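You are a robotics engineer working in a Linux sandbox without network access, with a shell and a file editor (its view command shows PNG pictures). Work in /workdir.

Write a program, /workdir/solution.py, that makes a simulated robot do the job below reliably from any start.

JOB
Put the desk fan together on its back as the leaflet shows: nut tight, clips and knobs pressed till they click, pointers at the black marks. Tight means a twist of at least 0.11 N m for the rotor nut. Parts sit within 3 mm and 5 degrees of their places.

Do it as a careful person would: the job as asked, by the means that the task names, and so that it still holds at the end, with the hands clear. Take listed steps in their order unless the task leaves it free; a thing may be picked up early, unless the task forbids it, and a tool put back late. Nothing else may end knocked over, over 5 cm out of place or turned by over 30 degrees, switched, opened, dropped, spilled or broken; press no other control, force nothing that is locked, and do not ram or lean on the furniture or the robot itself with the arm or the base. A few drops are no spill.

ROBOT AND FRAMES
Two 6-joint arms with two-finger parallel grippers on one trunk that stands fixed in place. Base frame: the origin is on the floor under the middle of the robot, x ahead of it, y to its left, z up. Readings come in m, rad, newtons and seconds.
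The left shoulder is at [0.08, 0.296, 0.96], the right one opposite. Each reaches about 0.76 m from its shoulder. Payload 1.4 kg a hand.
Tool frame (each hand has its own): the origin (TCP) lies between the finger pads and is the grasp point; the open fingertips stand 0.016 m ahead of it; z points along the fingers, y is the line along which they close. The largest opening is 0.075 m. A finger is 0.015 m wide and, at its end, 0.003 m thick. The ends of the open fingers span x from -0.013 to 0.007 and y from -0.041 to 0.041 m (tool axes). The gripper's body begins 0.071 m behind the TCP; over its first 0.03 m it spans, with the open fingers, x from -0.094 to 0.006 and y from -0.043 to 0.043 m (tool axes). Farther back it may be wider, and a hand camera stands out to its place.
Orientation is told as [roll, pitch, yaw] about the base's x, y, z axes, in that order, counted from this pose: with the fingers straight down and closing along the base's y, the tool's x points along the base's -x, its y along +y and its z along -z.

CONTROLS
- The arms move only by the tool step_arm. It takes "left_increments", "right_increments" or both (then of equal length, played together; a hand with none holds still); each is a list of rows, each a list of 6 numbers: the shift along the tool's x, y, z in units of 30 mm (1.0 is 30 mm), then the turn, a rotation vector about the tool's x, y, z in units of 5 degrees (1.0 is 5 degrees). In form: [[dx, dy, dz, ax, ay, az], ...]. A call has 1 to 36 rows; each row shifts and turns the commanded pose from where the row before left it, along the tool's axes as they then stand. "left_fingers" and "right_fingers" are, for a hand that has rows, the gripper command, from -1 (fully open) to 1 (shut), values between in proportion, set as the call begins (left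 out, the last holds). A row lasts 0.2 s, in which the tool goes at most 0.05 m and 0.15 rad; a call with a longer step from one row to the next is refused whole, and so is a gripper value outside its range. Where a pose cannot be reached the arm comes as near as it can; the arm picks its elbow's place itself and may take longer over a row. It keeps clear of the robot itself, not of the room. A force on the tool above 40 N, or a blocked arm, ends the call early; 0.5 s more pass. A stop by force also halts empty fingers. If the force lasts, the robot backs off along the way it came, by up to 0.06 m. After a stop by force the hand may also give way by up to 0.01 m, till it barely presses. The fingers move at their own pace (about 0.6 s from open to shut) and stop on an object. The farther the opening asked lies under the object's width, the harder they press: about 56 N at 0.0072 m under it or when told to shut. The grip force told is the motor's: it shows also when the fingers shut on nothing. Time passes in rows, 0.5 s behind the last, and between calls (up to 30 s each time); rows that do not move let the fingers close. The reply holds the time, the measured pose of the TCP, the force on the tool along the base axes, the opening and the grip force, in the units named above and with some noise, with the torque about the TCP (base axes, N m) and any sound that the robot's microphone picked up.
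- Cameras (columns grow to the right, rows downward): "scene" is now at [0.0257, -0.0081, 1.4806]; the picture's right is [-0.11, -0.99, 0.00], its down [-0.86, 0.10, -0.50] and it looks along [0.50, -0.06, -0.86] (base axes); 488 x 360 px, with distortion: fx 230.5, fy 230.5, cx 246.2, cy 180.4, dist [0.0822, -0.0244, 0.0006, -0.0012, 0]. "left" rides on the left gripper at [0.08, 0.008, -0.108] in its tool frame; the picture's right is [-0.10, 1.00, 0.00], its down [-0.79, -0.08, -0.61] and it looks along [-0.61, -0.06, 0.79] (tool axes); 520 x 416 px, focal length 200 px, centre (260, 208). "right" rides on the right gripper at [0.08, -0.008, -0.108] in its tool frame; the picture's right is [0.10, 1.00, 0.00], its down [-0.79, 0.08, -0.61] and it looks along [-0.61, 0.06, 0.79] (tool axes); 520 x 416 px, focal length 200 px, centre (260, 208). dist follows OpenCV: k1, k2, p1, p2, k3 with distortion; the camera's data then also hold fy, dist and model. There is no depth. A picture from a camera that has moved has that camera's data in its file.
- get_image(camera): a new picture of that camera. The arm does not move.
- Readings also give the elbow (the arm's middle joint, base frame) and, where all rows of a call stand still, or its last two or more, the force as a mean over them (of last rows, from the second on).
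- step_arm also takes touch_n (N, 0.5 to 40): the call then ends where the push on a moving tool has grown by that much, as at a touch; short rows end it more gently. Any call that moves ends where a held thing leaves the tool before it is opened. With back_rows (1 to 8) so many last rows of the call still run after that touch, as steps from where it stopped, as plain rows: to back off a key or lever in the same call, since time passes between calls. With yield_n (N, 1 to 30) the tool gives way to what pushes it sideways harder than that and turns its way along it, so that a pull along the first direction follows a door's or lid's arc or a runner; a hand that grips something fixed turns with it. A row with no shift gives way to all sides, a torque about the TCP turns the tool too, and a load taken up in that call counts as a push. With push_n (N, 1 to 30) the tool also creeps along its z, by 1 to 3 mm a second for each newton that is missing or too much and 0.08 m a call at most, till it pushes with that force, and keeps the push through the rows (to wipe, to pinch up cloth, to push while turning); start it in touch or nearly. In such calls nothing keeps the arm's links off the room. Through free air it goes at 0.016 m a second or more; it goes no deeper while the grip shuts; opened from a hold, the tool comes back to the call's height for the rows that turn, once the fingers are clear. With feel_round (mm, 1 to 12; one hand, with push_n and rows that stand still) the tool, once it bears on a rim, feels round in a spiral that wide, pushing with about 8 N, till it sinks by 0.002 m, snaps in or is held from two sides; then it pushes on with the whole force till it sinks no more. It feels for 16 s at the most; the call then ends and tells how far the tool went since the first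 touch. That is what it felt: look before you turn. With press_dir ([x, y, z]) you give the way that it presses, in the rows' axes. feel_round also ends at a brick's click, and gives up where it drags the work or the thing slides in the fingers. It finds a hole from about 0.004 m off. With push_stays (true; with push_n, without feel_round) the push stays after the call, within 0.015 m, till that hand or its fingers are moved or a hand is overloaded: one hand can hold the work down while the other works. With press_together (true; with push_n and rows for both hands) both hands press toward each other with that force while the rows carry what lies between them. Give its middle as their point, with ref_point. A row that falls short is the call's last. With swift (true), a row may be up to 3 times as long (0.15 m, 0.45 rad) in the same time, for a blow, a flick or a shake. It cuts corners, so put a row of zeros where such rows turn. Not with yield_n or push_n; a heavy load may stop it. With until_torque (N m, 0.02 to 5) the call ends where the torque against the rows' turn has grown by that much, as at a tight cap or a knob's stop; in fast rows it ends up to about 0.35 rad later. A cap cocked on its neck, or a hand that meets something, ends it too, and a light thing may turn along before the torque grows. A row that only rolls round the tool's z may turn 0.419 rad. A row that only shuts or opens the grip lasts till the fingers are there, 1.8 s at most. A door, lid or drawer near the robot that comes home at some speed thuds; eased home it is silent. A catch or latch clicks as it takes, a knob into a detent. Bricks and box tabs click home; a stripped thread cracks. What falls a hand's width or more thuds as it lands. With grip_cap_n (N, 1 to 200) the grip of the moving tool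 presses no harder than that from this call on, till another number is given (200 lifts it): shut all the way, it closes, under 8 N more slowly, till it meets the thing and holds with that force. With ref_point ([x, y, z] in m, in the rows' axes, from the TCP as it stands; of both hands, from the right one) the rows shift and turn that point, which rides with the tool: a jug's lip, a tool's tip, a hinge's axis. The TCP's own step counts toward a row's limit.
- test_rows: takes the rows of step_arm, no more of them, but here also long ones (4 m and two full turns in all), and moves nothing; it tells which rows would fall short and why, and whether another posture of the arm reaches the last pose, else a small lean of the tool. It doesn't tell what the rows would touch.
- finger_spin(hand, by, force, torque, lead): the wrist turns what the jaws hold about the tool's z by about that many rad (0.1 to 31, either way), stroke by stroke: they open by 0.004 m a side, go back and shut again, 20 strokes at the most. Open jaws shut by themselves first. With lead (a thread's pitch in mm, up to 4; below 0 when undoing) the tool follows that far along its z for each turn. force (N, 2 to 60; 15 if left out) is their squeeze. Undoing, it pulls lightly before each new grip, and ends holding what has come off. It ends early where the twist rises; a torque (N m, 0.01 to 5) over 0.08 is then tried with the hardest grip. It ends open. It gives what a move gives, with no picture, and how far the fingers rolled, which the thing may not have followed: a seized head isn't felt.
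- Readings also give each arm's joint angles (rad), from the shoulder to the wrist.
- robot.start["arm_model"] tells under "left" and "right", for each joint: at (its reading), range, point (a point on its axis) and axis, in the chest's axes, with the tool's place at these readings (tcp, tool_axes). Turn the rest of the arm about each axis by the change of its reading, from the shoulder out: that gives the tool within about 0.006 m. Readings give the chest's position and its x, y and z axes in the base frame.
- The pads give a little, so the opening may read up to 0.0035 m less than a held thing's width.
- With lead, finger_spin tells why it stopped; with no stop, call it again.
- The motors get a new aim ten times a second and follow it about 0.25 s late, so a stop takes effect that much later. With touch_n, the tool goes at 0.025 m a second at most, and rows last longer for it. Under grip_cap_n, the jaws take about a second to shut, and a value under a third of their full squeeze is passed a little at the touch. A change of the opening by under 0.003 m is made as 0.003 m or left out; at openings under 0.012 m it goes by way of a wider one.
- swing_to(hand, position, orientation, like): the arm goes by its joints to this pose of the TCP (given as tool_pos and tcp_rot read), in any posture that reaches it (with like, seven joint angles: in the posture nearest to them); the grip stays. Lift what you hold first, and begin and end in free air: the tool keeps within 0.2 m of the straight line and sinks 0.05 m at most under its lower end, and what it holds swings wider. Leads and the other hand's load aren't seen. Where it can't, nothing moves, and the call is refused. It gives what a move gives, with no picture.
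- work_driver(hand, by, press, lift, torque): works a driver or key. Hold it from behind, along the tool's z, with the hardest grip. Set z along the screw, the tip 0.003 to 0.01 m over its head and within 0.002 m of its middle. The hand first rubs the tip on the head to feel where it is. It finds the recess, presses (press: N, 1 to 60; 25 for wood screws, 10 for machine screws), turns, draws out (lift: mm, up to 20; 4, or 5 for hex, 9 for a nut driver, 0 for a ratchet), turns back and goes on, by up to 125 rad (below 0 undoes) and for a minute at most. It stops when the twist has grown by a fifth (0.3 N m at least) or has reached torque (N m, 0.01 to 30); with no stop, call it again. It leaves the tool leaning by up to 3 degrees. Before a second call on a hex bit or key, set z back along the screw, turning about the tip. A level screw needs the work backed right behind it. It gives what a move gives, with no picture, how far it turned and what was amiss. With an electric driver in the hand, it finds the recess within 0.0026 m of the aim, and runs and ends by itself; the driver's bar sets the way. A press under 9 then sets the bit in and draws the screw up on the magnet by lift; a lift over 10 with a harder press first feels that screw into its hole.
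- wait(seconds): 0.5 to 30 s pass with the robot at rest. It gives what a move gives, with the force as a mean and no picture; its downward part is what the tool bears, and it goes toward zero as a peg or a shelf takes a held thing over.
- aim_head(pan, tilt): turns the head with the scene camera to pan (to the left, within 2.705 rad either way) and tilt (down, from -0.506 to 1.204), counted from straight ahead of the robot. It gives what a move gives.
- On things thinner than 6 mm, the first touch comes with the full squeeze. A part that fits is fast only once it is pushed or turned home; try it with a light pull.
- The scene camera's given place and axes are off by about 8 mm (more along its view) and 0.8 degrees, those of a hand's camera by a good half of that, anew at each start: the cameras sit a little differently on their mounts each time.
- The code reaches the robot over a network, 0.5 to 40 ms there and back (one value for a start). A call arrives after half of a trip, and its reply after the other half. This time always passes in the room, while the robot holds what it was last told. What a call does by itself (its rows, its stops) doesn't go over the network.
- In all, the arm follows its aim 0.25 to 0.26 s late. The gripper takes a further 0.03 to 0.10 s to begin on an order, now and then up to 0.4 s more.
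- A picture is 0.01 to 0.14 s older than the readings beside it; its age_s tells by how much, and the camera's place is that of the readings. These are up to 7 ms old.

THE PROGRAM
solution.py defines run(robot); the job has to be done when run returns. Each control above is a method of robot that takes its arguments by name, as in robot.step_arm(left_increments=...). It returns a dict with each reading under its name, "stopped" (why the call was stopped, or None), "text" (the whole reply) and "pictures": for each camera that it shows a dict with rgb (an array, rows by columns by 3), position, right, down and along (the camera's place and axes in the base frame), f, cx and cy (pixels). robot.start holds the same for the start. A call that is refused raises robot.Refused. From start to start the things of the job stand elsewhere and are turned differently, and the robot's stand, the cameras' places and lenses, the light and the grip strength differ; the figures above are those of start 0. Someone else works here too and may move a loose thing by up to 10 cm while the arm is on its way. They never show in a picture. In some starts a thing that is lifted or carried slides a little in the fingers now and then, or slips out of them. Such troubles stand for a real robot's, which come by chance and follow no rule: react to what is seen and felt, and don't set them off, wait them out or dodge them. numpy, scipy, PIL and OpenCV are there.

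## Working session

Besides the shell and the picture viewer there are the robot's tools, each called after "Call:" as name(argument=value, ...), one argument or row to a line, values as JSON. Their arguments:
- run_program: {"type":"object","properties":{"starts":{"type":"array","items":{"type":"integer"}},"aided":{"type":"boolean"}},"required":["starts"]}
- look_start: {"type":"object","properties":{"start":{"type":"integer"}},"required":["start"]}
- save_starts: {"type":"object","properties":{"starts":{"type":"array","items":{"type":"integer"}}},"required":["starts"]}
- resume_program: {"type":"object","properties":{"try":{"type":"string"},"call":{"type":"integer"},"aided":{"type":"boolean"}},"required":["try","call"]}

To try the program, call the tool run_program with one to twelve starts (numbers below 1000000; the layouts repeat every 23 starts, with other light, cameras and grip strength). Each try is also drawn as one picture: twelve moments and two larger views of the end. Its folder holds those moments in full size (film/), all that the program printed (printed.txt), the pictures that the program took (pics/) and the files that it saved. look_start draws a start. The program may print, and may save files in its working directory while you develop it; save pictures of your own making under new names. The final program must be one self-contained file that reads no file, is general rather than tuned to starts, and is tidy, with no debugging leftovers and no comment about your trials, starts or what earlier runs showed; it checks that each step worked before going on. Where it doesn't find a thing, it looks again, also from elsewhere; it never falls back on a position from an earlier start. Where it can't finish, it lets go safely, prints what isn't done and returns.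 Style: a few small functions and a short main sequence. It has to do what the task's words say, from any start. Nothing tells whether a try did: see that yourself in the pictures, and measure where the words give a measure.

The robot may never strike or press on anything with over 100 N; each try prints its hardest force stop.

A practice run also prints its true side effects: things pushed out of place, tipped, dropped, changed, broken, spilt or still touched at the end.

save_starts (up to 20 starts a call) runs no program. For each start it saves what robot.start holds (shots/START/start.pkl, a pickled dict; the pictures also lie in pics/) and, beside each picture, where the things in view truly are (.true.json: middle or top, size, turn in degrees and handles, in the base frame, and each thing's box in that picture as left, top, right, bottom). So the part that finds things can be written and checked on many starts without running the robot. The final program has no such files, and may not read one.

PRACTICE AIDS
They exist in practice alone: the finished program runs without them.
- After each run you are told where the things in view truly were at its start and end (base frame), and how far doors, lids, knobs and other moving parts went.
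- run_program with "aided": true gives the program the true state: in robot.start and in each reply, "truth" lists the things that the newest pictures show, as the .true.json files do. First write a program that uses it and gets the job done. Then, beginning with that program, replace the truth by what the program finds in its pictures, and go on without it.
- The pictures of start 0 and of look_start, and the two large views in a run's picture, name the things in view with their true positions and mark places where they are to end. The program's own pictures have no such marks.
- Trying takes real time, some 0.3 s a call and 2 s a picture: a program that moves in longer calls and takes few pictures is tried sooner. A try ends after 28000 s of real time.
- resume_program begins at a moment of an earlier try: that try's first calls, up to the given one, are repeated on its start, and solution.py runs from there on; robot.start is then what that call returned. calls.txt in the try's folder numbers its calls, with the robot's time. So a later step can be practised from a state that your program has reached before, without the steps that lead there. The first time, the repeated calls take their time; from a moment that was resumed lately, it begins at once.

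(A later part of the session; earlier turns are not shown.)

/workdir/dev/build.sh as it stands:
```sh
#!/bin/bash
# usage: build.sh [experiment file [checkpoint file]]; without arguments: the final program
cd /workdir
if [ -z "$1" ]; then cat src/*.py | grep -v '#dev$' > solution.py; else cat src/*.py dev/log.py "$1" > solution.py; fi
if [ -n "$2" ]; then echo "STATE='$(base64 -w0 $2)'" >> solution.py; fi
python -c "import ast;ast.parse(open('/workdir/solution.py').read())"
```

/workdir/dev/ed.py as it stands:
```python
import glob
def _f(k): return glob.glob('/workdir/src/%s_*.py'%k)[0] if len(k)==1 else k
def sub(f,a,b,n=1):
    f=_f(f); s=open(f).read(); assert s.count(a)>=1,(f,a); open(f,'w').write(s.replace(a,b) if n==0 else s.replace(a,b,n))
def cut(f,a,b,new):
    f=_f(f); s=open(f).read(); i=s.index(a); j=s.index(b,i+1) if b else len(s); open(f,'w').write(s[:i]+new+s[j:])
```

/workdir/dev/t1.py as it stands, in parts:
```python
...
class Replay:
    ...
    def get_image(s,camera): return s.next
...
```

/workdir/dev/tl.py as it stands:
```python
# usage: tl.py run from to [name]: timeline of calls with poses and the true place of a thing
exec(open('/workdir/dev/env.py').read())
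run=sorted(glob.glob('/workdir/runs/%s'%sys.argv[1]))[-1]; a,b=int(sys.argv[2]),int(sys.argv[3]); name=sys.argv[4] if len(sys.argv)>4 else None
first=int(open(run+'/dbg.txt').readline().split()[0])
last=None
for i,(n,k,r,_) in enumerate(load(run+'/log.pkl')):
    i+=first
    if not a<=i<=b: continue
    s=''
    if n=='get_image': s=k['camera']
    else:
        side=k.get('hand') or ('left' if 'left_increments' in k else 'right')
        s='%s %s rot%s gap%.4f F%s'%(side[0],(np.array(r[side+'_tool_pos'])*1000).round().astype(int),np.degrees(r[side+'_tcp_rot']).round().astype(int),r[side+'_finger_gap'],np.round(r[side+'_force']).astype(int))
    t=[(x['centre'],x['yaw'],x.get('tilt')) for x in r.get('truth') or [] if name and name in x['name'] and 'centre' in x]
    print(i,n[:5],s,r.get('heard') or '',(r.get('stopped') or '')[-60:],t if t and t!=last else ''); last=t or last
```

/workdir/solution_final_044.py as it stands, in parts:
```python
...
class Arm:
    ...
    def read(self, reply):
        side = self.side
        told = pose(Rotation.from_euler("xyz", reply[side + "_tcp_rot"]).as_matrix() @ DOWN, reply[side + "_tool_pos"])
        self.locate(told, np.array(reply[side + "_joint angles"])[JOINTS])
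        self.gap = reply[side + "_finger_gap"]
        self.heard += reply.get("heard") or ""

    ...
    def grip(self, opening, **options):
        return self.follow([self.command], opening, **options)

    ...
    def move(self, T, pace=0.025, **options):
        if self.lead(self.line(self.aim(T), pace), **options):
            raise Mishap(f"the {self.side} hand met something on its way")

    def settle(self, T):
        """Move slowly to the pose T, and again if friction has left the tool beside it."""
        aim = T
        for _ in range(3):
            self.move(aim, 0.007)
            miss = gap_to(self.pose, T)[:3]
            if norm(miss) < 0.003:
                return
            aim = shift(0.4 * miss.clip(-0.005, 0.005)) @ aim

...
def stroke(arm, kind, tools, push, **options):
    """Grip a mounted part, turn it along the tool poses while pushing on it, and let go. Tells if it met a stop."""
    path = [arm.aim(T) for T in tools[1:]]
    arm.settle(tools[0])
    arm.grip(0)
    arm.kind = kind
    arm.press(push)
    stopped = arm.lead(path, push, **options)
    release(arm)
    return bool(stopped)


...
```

```bash
cd /workdir && awk '/===== nut/{f=1} f' runs/045_start999983/dbg.txt | cut -c1-150 | tail -62; python dev/tl.py 045_start999983 190 222
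```

```text
66 ===== nut
70 pick nut left 1.03 [541.2  78.7 739.6   0.    0.   -0. ] [12. 28.]
72   refit True 48 0.75 [-2.   0.6  3.1 -0.1 -0.2  0. ]
73    settle [-0.2  1.  -0.7]
74   gap 0.0265 [ 1.2 -0.4  1.3] [ 0.2 -0.5 -0.5]
77   hold False True 30 31 0.97 [-0.  -0.1 -0.9  0.  -0.2 -0. ]
79   hold False True 24 24 0.77 [ 0.3 -0.1 -0.4  0.  -0.1 -0. ]
81   hover [-4.4 -4.3 12.7]
83   hover [-2.2  1.6  9.9]
85   hover [-1.6  1.  10.2]
88   gauge True 29 0.94 [ 0.3 -0.1 -1.7] [-1.7  1.7  1.7] TRUE [2 7 0] t1 y-122
91   hover [-0.8  3.9  9.6]
93   hover [-0.8  3.2 10.6]
95   hover [ 1.4 -0.4 12. ]
98   peck 0 [ 0.4 -0.5 -2.8] [-2.4  1.7  5.2] TRUE [ 0  0 -2] t0 y-122
102 turning right 26 10.0
110   examine True 54 0.84 [-0.1  0.1  3.9 -0.  -0.  -0.1] TRUE [0 0 4] t0 y-162
111    settle [-0.9 -0.4 -0.4]
120   examine True 61 0.94 [-0.1  0.1  3.6 -0.  -0.  -2.7] TRUE [0 0 4] t0 y26
121    settle [ 0.1 -1.1 -0.5]
130   examine True 57 0.89 [-0.1  0.1  3.  -0.  -0.   2. ] TRUE [0 0 3] t0 y-145
131    settle [-0.  -0.8  0.1]
140   examine True 57 0.89 [-0.1  0.1  2.7 -0.  -0.  -0.2] TRUE [0 0 3] t0 y44
141    settle [ 0.5 -0.6  0.2]
150   examine True 58 0.91 [-0.1  0.1  2.2 -0.  -0.   0.8] TRUE [0 0 3] t0 y-125
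151    settle [ 0.1 -0.7  1. ]
160   examine True 60 0.94 [-0.1  0.1  1.7 -0.  -0.  -0.1] TRUE [0 1 2] t0 y61
161    settle [ 1.  -0.9 -2.1]
170   examine True 57 0.89 [-0.1  0.1  1.2 -0.  -0.  -1. ] TRUE [0 0 2] t0 y-111
171    settle [-0.5 -0.7 -0. ]
180   examine True 59 0.92 [-0.1  0.1  0.8  0.  -0.  -0. ] TRUE [0 0 1] t0 y78
181    settle [-1.  -2.2 -2.8]
182    settle [-0.1  0.3  2. ]
191   examine True 55 0.9 [-0.1  0.1  0.3 -0.  -0.  -0.2] TRUE [0 0 1] t0 y-93
192    settle [-1.6 -1.1  0.3]
201   examine True 59 0.95 [ 0.   0.1 -0.3  0.  -0.   3.7] TRUE [0 0 0] t0 y96
202    settle [-4.1 -1.1 -3.1]
203    settle [1.8 1.1 2.7]
204    settle [-0.5 -1.2 -2.4]
207 STOPPED stopped in row 25 (right hand): the torque grew by the amount asked; the commanded pose is now the measured one
214   examine True 63 0.97 [ 0.   0.1 -0.4  0.   0.  -3.5] TRUE [0 1 0] t0 y-62
215    settle [ 0.1 -0.2  2. ]
224   examine True 61 0.95 [ 0.1 -0.  -0.5 -0.   0.   3.4] TRUE [ 0 -1  0] t0 y-75
225    settle [ 0.1 -1.1 -0.3]
234   examine True 60 0.94 [-0.   0.1 -0.9 -0.  -0.   4.3] TRUE [ 0 -1 -1] t0 y-157
235    settle [ 0.1 -1.3  0.9]
244   examine True 58 0.89 [-0.   0.1 -1.3 -0.  -0.   0.1] TRUE [ 0 -1 -1] t0 y31
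245    settle [-1.  -0.5 -1.1]
248 STOPPED stopped in row 22 (right hand): the torque grew by the amount asked; the commanded pose is now the measured one
255   examine True 58 0.91 [ 0.   0.  -1.5 -0.   0.   3.5] TRUE [ 0  0 -1] t0 y-112
256    settle [ 0.3 -0.4  0.4]
265   examine True 59 0.92 [ 0.   0.1 -1.6 -0.   0.  -3.8] TRUE [ 0  0 -1] t0 y-120
266    settle [ 0.6 -1.   1.7]
269 STOPPED stopped in row 3 (right hand): the torque grew by the amount asked; the commanded pose is now the measured one
276   examine True 63 0.98 [ 0.   0.  -1.5 -0.  -0.  -3.7] TRUE [ 0 -1 -1] t0 y-121
277    settle [ 0.5 -1.7  0.5]
286   examine True 60 0.94 [ 0.   0.1 -1.6 -0.   0.  -3.3] TRUE [ 1  0 -1] t0 y-122
190 step_ r [482 -45 839] rot[ -3 -13 116] gap0.0425 F[ 6  4 -1]   
191 get_i right   
192 step_ r [487 -42 820] rot[ -4 -13 117] gap0.0425 F[0 0 1]   
193 step_ r [489 -42 820] rot[ -4 -13 116] gap0.0265 F[3 1 3]   
194 step_ r [487 -41 816] rot[ -4 -13 116] gap0.0265 F[ 4  2 15]   
195 step_ r [488 -45 816] rot[  5 -10 -57] gap0.0265 F[ 4  4 12]   
196 step_ r [489 -42 820] rot[  5 -10 -57] gap0.0265 F[-8 -5 -1]   
197 step_ r [490 -42 820] rot[  6 -10 -57] gap0.0425 F[-1  0  0]   
198 step_ r [488 -43 845] rot[  5 -10 -57] gap0.0425 F[ 3  1 -2]   
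199 step_ r [487 -43 847] rot[  3 -15  26] gap0.0425 F[-3 -3  1]   
200 step_ r [482 -46 838] rot[ -3 -13 116] gap0.0425 F[-2 -2  0]   
201 get_i right   
202 step_ r [485 -42 815] rot[ -3 -13 116] gap0.0425 F[-8 -5  0]   
203 step_ r [490 -40 822] rot[ -4 -13 117] gap0.0425 F[-3 -2  0]   
204 step_ r [488 -42 816] rot[ -3 -13 116] gap0.0425 F[6 3 0]   
205 step_ r [487 -42 815] rot[ -3 -13 116] gap0.0261 F[-1 -1  0]   
206 step_ r [486 -43 811] rot[ -3 -13 116] gap0.0261 F[ 5  3 15]   
207 step_ r [490 -45 815] rot[  5 -11 -43] gap0.0261 F[-1 -1  1]  the amount asked; the commanded pose is now the measured one 
208 swing r [490 -45 815] rot[  5 -11 -43] gap0.0261 F[0 0 0]   
209 step_ r [489 -45 815] rot[  5 -11 -43] gap0.0261 F[-5 -3  0]   
210 step_ r [490 -45 816] rot[  5 -11 -43] gap0.0433 F[-3 -2  0]   
211 step_ r [487 -46 839] rot[  4 -11 -43] gap0.0433 F[ 1  0 -1]   
212 step_ r [485 -44 848] rot[  3 -14  26] gap0.0433 F[3 2 1]   
213 step_ r [485 -43 847] rot[  3 -14  26] gap0.0433 F[1 1 2]   
214 get_i right   
215 step_ r [488 -42 821] rot[  3 -14  26] gap0.0433 F[0 0 1]   
216 step_ r [488 -42 820] rot[  3 -14  26] gap0.0265 F[3 1 4]   
217 step_ r [489 -44 818] rot[  3 -14  26] gap0.0265 F[7 4 9]   
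218 step_ r [489 -44 818] rot[  3 -13  13] gap0.0265 F[ 1  1 10]   
219 step_ r [489 -44 821] rot[  3 -14  13] gap0.0265 F[-2 -1  1]   
220 step_ r [489 -44 819] rot[  3 -14  13] gap0.0425 F[2 1 0]   
221 step_ r [487 -45 842] rot[  3 -13  13] gap0.0425 F[ 0  0 -3]   
222 step_ r [484 -46 841] rot[  3 -14  26] gap0.0425 F[6 4 1]   
```

```bash
cd /workdir && cat > solution.py <<'EOF'
def run(robot):
    s=robot.start
    print({k:s[k] for k in s if k.startswith('right_') and 'joint' not in k})
    r=robot.get_image(camera='right')
    print([ (x['name'],x.get('centre'),x.get('yaw')) for x in r['truth'] if 'nut' in x['name'] or 'rotor' in x['name']])
EOF
```

```text
(no output)
```

Call:
resume_program(
  try="044_start999983",
  call=215,
  aided=true,
)

```text
start 999983: the program ran to its end; ended at 414 s after 1 calls; force stops 0; side effects: bf nut is still touched; picture: runs/046_start999983/film.png
truly, at the start (base frame, m): fan rotor middle [0.649, 0.161, 0.76], turned -90.0 degrees; front grille middle [0.645, -0.27, 0.758], turned -90.0 degrees; rotor nut middle [0.535, 0.1, 0.755], turned 180.0 degrees; grille clip middle [0.51, -0.2, 0.754], turned 180.0 degrees; grille clip middle [0.495, -0.265, 0.754], turned 180.0 degrees; grille clip middle [0.535, -0.425, 0.746], turned -52.0 degrees; grille clip middle [0.49, 0.16, 0.754], turned 180.0 degrees; speed knob middle [0.535, 0.225, 0.756], turned -55.0 degrees; timer knob middle [0.475, 0.225, 0.756], turned -55.0 degrees; yellow t-shirt middle [0.593, 0.41, 0.792], its own corners (two of the hem, then the upper outer ends) [[0.704, 0.435, 0.795], [0.701, 0.36, 0.789], [0.621, 0.343, 0.791], [0.624, 0.473, 0.792]], the middle of its top edge [0.705, 0.412, 0.791], 27% lying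 open
truly, at the end (base frame, m): fan rotor middle [0.481, -0.043, 0.782], turned -92.0 degrees; front grille middle [0.644, -0.271, 0.758], turned -90.0 degrees; rotor nut middle [0.482, -0.039, 0.803], turned -123.0 degrees; grille clip middle [0.509, -0.201, 0.754], turned 180.0 degrees; grille clip middle [0.494, -0.266, 0.754], turned 180.0 degrees; grille clip middle [0.535, -0.425, 0.746], turned -52.0 degrees; grille clip middle [0.489, 0.159, 0.754], turned 180.0 degrees; speed knob middle [0.534, 0.224, 0.756], turned -55.0 degrees; timer knob middle [0.474, 0.224, 0.756], turned -55.0 degrees; desk fan case middle [0.507, -0.04, 0.786], turned -92.0 degrees; drying board middle [0.594, -0.051, 0.744], turned -90.0 degrees; yellow t-shirt middle [0.593, 0.41, 0.792], its own corners (two of the hem, then the upper outer ends) [[0.704, 0.435, 0.795], [0.701, 0.36, 0.789], [0.621, 0.343, 0.791], [0.624, 0.473, 0.792]], the middle of its top edge [0.705, 0.412, 0.791], 27% lying open; folded t-shirt middle [0.613, 0.402, 0.771], turned -89.0 degrees; folded t-shirt middle [0.611, 0.405, 0.75], turned -91.0 degrees; leaflet middle [0.889, 0.17, 0.873], turned -95.0 degrees
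{'right_tool_pos': [0.4811, -0.026, 0.8306], 'right_tcp_rot': [-0.085, -0.229, 2.07], 'right_force': [2.7, 1.5, 1.9], 'right_mean force': [4.49, 2.89, 1.15], 'right_moment': [-0.02, 0.02, -0.01], 'right_finger_gap': 0.0, 'right_grasp_force': 40.7, 'right_elbow': [0.253, -0.1709, 1.1179]}
[('fan rotor', [0.481, -0.043, 0.782], -92.0), ('rotor nut', [0.482, -0.039, 0.803], -123.0)]
```

```bash
cd /workdir && cat > solution.py <<'EOF'
def run(robot):
    s=robot.start
    print({k:s[k] for k in s if k.startswith('right_')}, s.get('stopped'), s.get('text','')[:300])
EOF
```

```text
(no output)
```

Call:
resume_program(
  try="044_start999983",
  call=210,
)

```text
start 999983: the program ran to its end; ended at 410 s after 0 calls; force stops 0; side effects: none; picture: runs/047_start999983/film.png
truly, at the start (base frame, m): fan rotor middle [0.649, 0.161, 0.76], turned -90.0 degrees; front grille middle [0.645, -0.27, 0.758], turned -90.0 degrees; rotor nut middle [0.535, 0.1, 0.755], turned 180.0 degrees; grille clip middle [0.51, -0.2, 0.754], turned 180.0 degrees; grille clip middle [0.495, -0.265, 0.754], turned 180.0 degrees; grille clip middle [0.535, -0.425, 0.746], turned -52.0 degrees; grille clip middle [0.49, 0.16, 0.754], turned 180.0 degrees; speed knob middle [0.535, 0.225, 0.756], turned -55.0 degrees; timer knob middle [0.475, 0.225, 0.756], turned -55.0 degrees; yellow t-shirt middle [0.593, 0.41, 0.792], its own corners (two of the hem, then the upper outer ends) [[0.704, 0.435, 0.795], [0.701, 0.36, 0.789], [0.621, 0.343, 0.791], [0.624, 0.473, 0.792]], the middle of its top edge [0.705, 0.412, 0.791], 27% lying open
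truly, at the end (base frame, m): fan rotor middle [0.479, -0.044, 0.782], turned -91.0 degrees; front grille middle [0.644, -0.271, 0.758], turned -90.0 degrees; rotor nut middle [0.48, -0.04, 0.803], turned -123.0 degrees; grille clip middle [0.509, -0.201, 0.754], turned 180.0 degrees; grille clip middle [0.494, -0.266, 0.754], turned 180.0 degrees; grille clip middle [0.535, -0.425, 0.746], turned -52.0 degrees; grille clip middle [0.489, 0.159, 0.754], turned 180.0 degrees; speed knob middle [0.534, 0.224, 0.756], turned -55.0 degrees; timer knob middle [0.474, 0.224, 0.756], turned -55.0 degrees; desk fan case middle [0.505, -0.041, 0.786], turned -92.0 degrees; drying board middle [0.594, -0.051, 0.744], turned -90.0 degrees; yellow t-shirt middle [0.593, 0.41, 0.792], its own corners (two of the hem, then the upper outer ends) [[0.704, 0.435, 0.795], [0.701, 0.36, 0.789], [0.621, 0.343, 0.791], [0.624, 0.473, 0.792]], the middle of its top edge [0.705, 0.412, 0.791], 27% lying open; folded t-shirt middle [0.613, 0.402, 0.771], turned -89.0 degrees; folded t-shirt middle [0.611, 0.405, 0.75], turned -91.0 degrees
{'right_tool_pos': [0.471, -0.0322, 0.8416], 'right_tcp_rot': [-0.063, -0.234, 2.059], 'right_force': [6.8, 2.8, 0.7], 'right_moment': [-0.05, 0.02, -0.04], 'right_finger_gap': 0.0421, 'right_grasp_force': 0.0, 'right_joint angles': [0.588, 0.888, 0.0, 1.079, 1.086, 1.346, -1.454], 'right_elbow': [0.2472, -0.1749, 1.1259]} None t: 409.7
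left_tool_pos: [0.3199, 0.3664, 0.9997]
left_tcp_rot: [-0.016, -0.168, 0.073]
left_force: [-0.2, 0.3, 0.5]
left_moment: [0.0, 0.01, 0.01]
left_finger_gap: 0.0433
left_grasp_force: 0.1
left_joint angles: [-0.25, 0.003, 0.0, 1.728, 1.248, 1.527, -0.175]
left_elbow: [0.0801, 0.3049, 1.2239]
ri
```

Call:
resume_program(
  try="044_start999983",
  call=212,
)

```text
start 999983: the program ran to its end; ended at 411 s after 0 calls; force stops 0; side effects: none; picture: runs/048_start999983/film.png
truly, at the start (base frame, m): fan rotor middle [0.649, 0.161, 0.76], turned -90.0 degrees; front grille middle [0.645, -0.27, 0.758], turned -90.0 degrees; rotor nut middle [0.535, 0.1, 0.755], turned 180.0 degrees; grille clip middle [0.51, -0.2, 0.754], turned 180.0 degrees; grille clip middle [0.495, -0.265, 0.754], turned 180.0 degrees; grille clip middle [0.535, -0.425, 0.746], turned -52.0 degrees; grille clip middle [0.49, 0.16, 0.754], turned 180.0 degrees; speed knob middle [0.535, 0.225, 0.756], turned -55.0 degrees; timer knob middle [0.475, 0.225, 0.756], turned -55.0 degrees; yellow t-shirt middle [0.593, 0.41, 0.792], its own corners (two of the hem, then the upper outer ends) [[0.704, 0.435, 0.795], [0.701, 0.36, 0.789], [0.621, 0.343, 0.791], [0.624, 0.473, 0.792]], the middle of its top edge [0.705, 0.412, 0.791], 27% lying open
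truly, at the end (base frame, m): fan rotor middle [0.479, -0.044, 0.782], turned -91.0 degrees; front grille middle [0.644, -0.271, 0.758], turned -90.0 degrees; rotor nut middle [0.48, -0.04, 0.803], turned -123.0 degrees; grille clip middle [0.509, -0.201, 0.754], turned 180.0 degrees; grille clip middle [0.489, 0.159, 0.754], turned 180.0 degrees; speed knob middle [0.534, 0.224, 0.756], turned -55.0 degrees; timer knob middle [0.474, 0.224, 0.756], turned -55.0 degrees; desk fan case middle [0.505, -0.041, 0.786], turned -92.0 degrees; drying board middle [0.594, -0.051, 0.744], turned -90.0 degrees; yellow t-shirt middle [0.593, 0.41, 0.792], its own corners (two of the hem, then the upper outer ends) [[0.704, 0.435, 0.795], [0.701, 0.36, 0.789], [0.621, 0.343, 0.791], [0.624, 0.473, 0.792]], the middle of its top edge [0.705, 0.412, 0.791], 27% lying open; folded t-shirt middle [0.613, 0.402, 0.771], turned -89.0 degrees; folded t-shirt middle [0.611, 0.405, 0.75], turned -91.0 degrees
{'right_tool_pos': [0.4757, -0.0291, 0.8158], 'right_tcp_rot': [-0.061, -0.227, 2.061], 'right_force': [5.2, 1.2, 0.8], 'right_moment': [-0.01, 0.08, -0.03], 'right_finger_gap': 0.0421, 'right_grasp_force': 0.0, 'right_joint angles': [0.59, 0.944, 0.0, 1.08, 1.031, 1.351, -1.454], 'right_elbow': [0.2542, -0.1699, 1.1149]} None t: 411.3
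left_tool_pos: [0.3199, 0.3665, 0.9998]
left_tcp_rot: [-0.016, -0.168, 0.073]
left_force: [-0.2, 0.3, 0.5]
left_moment: [0.0, 0.0, 0.01]
left_finger_gap: 0.0433
left_grasp_force: 0.1
left_joint angles: [-0.25, 0.003, 0.0, 1.728, 1.248, 1.527, -0.175]
left_elbow: [0.0801, 0.3049, 1.2239]
rig
```

Call:
resume_program(
  try="044_start999983",
  call=213,
)

```text
start 999983: the program ran to its end; ended at 412 s after 0 calls; force stops 0; side effects: none; picture: runs/049_start999983/film.png
truly, at the start (base frame, m): fan rotor middle [0.649, 0.161, 0.76], turned -90.0 degrees; front grille middle [0.645, -0.27, 0.758], turned -90.0 degrees; rotor nut middle [0.535, 0.1, 0.755], turned 180.0 degrees; grille clip middle [0.51, -0.2, 0.754], turned 180.0 degrees; grille clip middle [0.495, -0.265, 0.754], turned 180.0 degrees; grille clip middle [0.535, -0.425, 0.746], turned -52.0 degrees; grille clip middle [0.49, 0.16, 0.754], turned 180.0 degrees; speed knob middle [0.535, 0.225, 0.756], turned -55.0 degrees; timer knob middle [0.475, 0.225, 0.756], turned -55.0 degrees; yellow t-shirt middle [0.593, 0.41, 0.792], its own corners (two of the hem, then the upper outer ends) [[0.704, 0.435, 0.795], [0.701, 0.36, 0.789], [0.621, 0.343, 0.791], [0.624, 0.473, 0.792]], the middle of its top edge [0.705, 0.412, 0.791], 27% lying open
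truly, at the end (base frame, m): fan rotor middle [0.479, -0.044, 0.782], turned -91.0 degrees; front grille middle [0.644, -0.271, 0.758], turned -90.0 degrees; rotor nut middle [0.48, -0.04, 0.803], turned -123.0 degrees; grille clip middle [0.509, -0.201, 0.754], turned 180.0 degrees; grille clip middle [0.489, 0.159, 0.754], turned 180.0 degrees; speed knob middle [0.534, 0.224, 0.756], turned -55.0 degrees; timer knob middle [0.474, 0.224, 0.756], turned -55.0 degrees; desk fan case middle [0.505, -0.041, 0.786], turned -92.0 degrees; drying board middle [0.594, -0.051, 0.744], turned -90.0 degrees; yellow t-shirt middle [0.593, 0.41, 0.792], its own corners (two of the hem, then the upper outer ends) [[0.704, 0.435, 0.795], [0.701, 0.36, 0.789], [0.621, 0.343, 0.791], [0.624, 0.473, 0.792]], the middle of its top edge [0.705, 0.412, 0.791], 27% lying open; folded t-shirt middle [0.613, 0.402, 0.771], turned -89.0 degrees; folded t-shirt middle [0.611, 0.405, 0.75], turned -91.0 degrees
{'right_tool_pos': [0.4755, -0.0309, 0.8167], 'right_tcp_rot': [-0.058, -0.234, 2.059], 'right_force': [-0.5, -1.8, -1.8], 'right_moment': [-0.01, -0.05, -0.02], 'right_finger_gap': 0.0421, 'right_grasp_force': 0.0, 'right_joint angles': [0.585, 0.941, 0.0, 1.082, 1.037, 1.344, -1.459], 'right_elbow': [0.2552, -0.1709, 1.1149]} None t: 412.1
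left_tool_pos: [0.3199, 0.3665, 0.9998]
left_tcp_rot: [-0.016, -0.168, 0.073]
left_force: [-0.1, 0.4, 0.6]
left_moment: [0.0, 0.01, 0.01]
left_finger_gap: 0.0433
left_grasp_force: 0.1
left_joint angles: [-0.25, 0.003, 0.0, 1.728, 1.248, 1.527, -0.175]
left_elbow: [0.0801, 0.3049, 1.2239]
ri
```

Call:
resume_program(
  try="044_start999983",
  call=214,
)

```text
start 999983: the program ran to its end; ended at 413 s after 0 calls; force stops 0; side effects: none; picture: runs/050_start999983/film.png
truly, at the start (base frame, m): fan rotor middle [0.649, 0.161, 0.76], turned -90.0 degrees; front grille middle [0.645, -0.27, 0.758], turned -90.0 degrees; rotor nut middle [0.535, 0.1, 0.755], turned 180.0 degrees; grille clip middle [0.51, -0.2, 0.754], turned 180.0 degrees; grille clip middle [0.495, -0.265, 0.754], turned 180.0 degrees; grille clip middle [0.535, -0.425, 0.746], turned -52.0 degrees; grille clip middle [0.49, 0.16, 0.754], turned 180.0 degrees; speed knob middle [0.535, 0.225, 0.756], turned -55.0 degrees; timer knob middle [0.475, 0.225, 0.756], turned -55.0 degrees; yellow t-shirt middle [0.593, 0.41, 0.792], its own corners (two of the hem, then the upper outer ends) [[0.704, 0.435, 0.795], [0.701, 0.36, 0.789], [0.621, 0.343, 0.791], [0.624, 0.473, 0.792]], the middle of its top edge [0.705, 0.412, 0.791], 27% lying open
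truly, at the end (base frame, m): fan rotor middle [0.479, -0.044, 0.782], turned -91.0 degrees; front grille middle [0.644, -0.271, 0.758], turned -90.0 degrees; rotor nut middle [0.48, -0.04, 0.803], turned -123.0 degrees; grille clip middle [0.509, -0.201, 0.754], turned 180.0 degrees; grille clip middle [0.489, 0.159, 0.754], turned 180.0 degrees; speed knob middle [0.534, 0.224, 0.756], turned -55.0 degrees; timer knob middle [0.474, 0.224, 0.756], turned -55.0 degrees; desk fan case middle [0.505, -0.041, 0.786], turned -92.0 degrees; drying board middle [0.594, -0.051, 0.744], turned -90.0 degrees; yellow t-shirt middle [0.593, 0.41, 0.792], its own corners (two of the hem, then the upper outer ends) [[0.704, 0.435, 0.795], [0.701, 0.36, 0.789], [0.621, 0.343, 0.791], [0.624, 0.473, 0.792]], the middle of its top edge [0.705, 0.412, 0.791], 27% lying open; folded t-shirt middle [0.613, 0.402, 0.771], turned -89.0 degrees; folded t-shirt middle [0.611, 0.405, 0.75], turned -91.0 degrees; leaflet middle [0.889, 0.17, 0.873], turned -95.0 degrees
{'right_tool_pos': [0.4813, -0.025, 0.8296], 'right_tcp_rot': [-0.084, -0.231, 2.07], 'right_force': [4.9, 0.8, -0.4], 'right_moment': [0.02, 0.04, -0.01], 'right_finger_gap': 0.0421, 'right_grasp_force': 0.0, 'right_joint angles': [0.59, 0.939, 0.0, 1.037, 1.059, 1.351, -1.457], 'right_elbow': [0.2542, -0.1699, 1.1159]} None t: 412.9
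left_tool_pos: [0.3199, 0.3665, 0.9998]
left_tcp_rot: [-0.016, -0.168, 0.073]
left_force: [-0.1, 0.3, 0.6]
left_moment: [0.0, 0.01, 0.01]
left_finger_gap: 0.0433
left_grasp_force: 0.1
left_joint angles: [-0.25, 0.003, 0.0, 1.728, 1.248, 1.527, -0.175]
left_elbow: [0.0801, 0.3049, 1.2239]
ri
```

```bash
cd /workdir && python - <<'EOF'
import glob,re,numpy as np
n=0;seqs=[]
for d in sorted(glob.glob('runs/04[15]_*')):
    cur=[];step=''
    for l in open(d+'/dbg.txt'):
        if '=====' in l: step=l.split('=====')[1].strip()
        if 'settle' in l:
            cur.append((int(l.split()[0]),np.array(re.findall(r'-?\d+\.\d*',l.split('[')[1]),float)))
        elif cur:
            n+=1
            if len(cur)>1: print(d[5:],step,cur[0][0],[c[1].tolist() for c in cur])
            cur=[]
print(n)
EOF
```

```text
041_start48 nut 140 [[-2.8, 1.0, -3.0], [-1.5, 0.9, -6.0], [-2.1, 2.0, -3.3]]
041_start48 nut 162 [[-2.3, -0.2, -2.2], [-1.1, 0.5, -1.9]]
041_start48 nut 173 [[-2.2, -0.3, -3.2], [-1.5, 0.1, -3.3], [-1.6, 0.1, -3.3]]
041_start48 nut 185 [[-1.7, -1.2, -3.3], [-1.0, -0.2, -3.3], [-1.0, 0.1, -3.4]]
041_start48 nut 197 [[-3.0, -0.2, -6.3], [-2.5, 0.4, -5.1], [-2.4, 0.4, -5.2]]
041_start48 nut 209 [[-1.9, 0.4, -4.5], [-2.1, 0.6, -4.4], [-2.1, 0.5, -4.3]]
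041_start48 nut 221 [[-2.5, -0.5, -3.5], [0.9, -0.5, 0.3]]
041_start48 nut 232 [[-2.6, 0.0, -3.7], [-2.2, 0.5, 0.1]]
041_start48 nut 243 [[-3.0, 0.4, -2.6], [-2.8, 0.8, -1.6], [-1.3, 0.7, -2.2]]
041_start48 nut 255 [[-2.4, 0.2, -3.1], [-1.7, 1.5, -2.8], [-2.2, 0.2, -3.1]]
041_start48 nut 267 [[-3.7, 0.4, -5.6], [-3.3, 0.8, -4.7], [-3.0, 1.2, -4.7]]
041_start49 nut 198 [[0.4, -2.0, 2.7], [-0.5, -1.7, 0.1]]
041_start49 nut 209 [[-2.8, -0.6, -1.3], [2.4, -2.7, 1.9], [-2.9, 0.7, -2.1]]
041_start49 nut 231 [[1.4, -1.2, 3.2], [1.2, -1.2, 0.9]]
041_start50 nut 103 [[-3.2, -0.7, -0.4], [-3.5, -0.2, -0.7], [-3.4, -0.2, -0.6]]
041_start50 nut 150 [[0.5, -1.9, -5.0], [1.0, -0.8, 0.3]]
041_start50 nut 191 [[-2.0, -0.6, -3.2], [-0.4, -0.9, -5.9], [-0.1, -1.2, -1.0]]
041_start50 nut 263 [[1.7, 0.5, -5.3], [-0.7, -1.3, -5.2], [0.8, -0.1, -5.9]]
041_start50 orange knob 531 [[-2.2, 1.5, -1.9], [-2.7, -0.3, -2.5], [-1.2, 0.7, -0.6]]
041_start51 nut 156 [[-0.9, 1.9, -2.6], [0.1, 1.6, 0.3]]
041_start51 nut 227 [[3.0, -2.7, 0.5], [-0.7, 0.0, -5.0], [1.4, -1.0, -4.1]]
041_start51 nut 239 [[2.1, -1.9, 1.8], [-0.7, -0.1, 1.4]]
041_start51 nut 260 [[3.5, -3.5, 1.9], [-0.2, -0.4, -4.3], [-0.4, -0.7, -3.8]]
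041_start51 clip 1 361 [[-2.7, 0.1, -2.8], [-1.6, 0.1, -1.7]]
045_start999983 nut 181 [[-1.0, -2.2, -2.8], [-0.1, 0.3, 2.0]]
045_start999983 nut 202 [[-4.1, -1.1, -3.1], [1.8, 1.1, 2.7], [-0.5, -1.2, -2.4]]
131
```

```bash
cd /workdir && python - <<'EOF'
exec(open('/workdir/dev/ed.py').read())
sub('d', '''        for _ in range(3):
            self.move(aim, 0.007)''', '''        for tolerance in (0.003, 0.003, 0.0055, 0.0055):
            self.move(aim, 0.007)''')
sub('d', "if norm(miss) < 0.003:\n                return", "if norm(miss) < tolerance:\n                return")
sub('g', '''    arm.settle(tools[0])
    arm.grip(0)
    arm.kind = kind
''', '''    arm.settle(tools[0])
    arm.kind = kind
    arm.grip(0)
''')
EOF
dev/build.sh && python dev/lint.py; diff solution.py solution_final_044.py
```

```text
long engage 24
long tighten_nut 29
undefined set()
0 long lines of 1595
730c730
<         for tolerance in (0.003, 0.003, 0.0055, 0.0055):
---
>         for _ in range(3):
733c733
<             if norm(miss) < tolerance:
---
>             if norm(miss) < 0.003:
1332d1331
<     arm.kind = kind
1333a1333
>     arm.kind = kind
```

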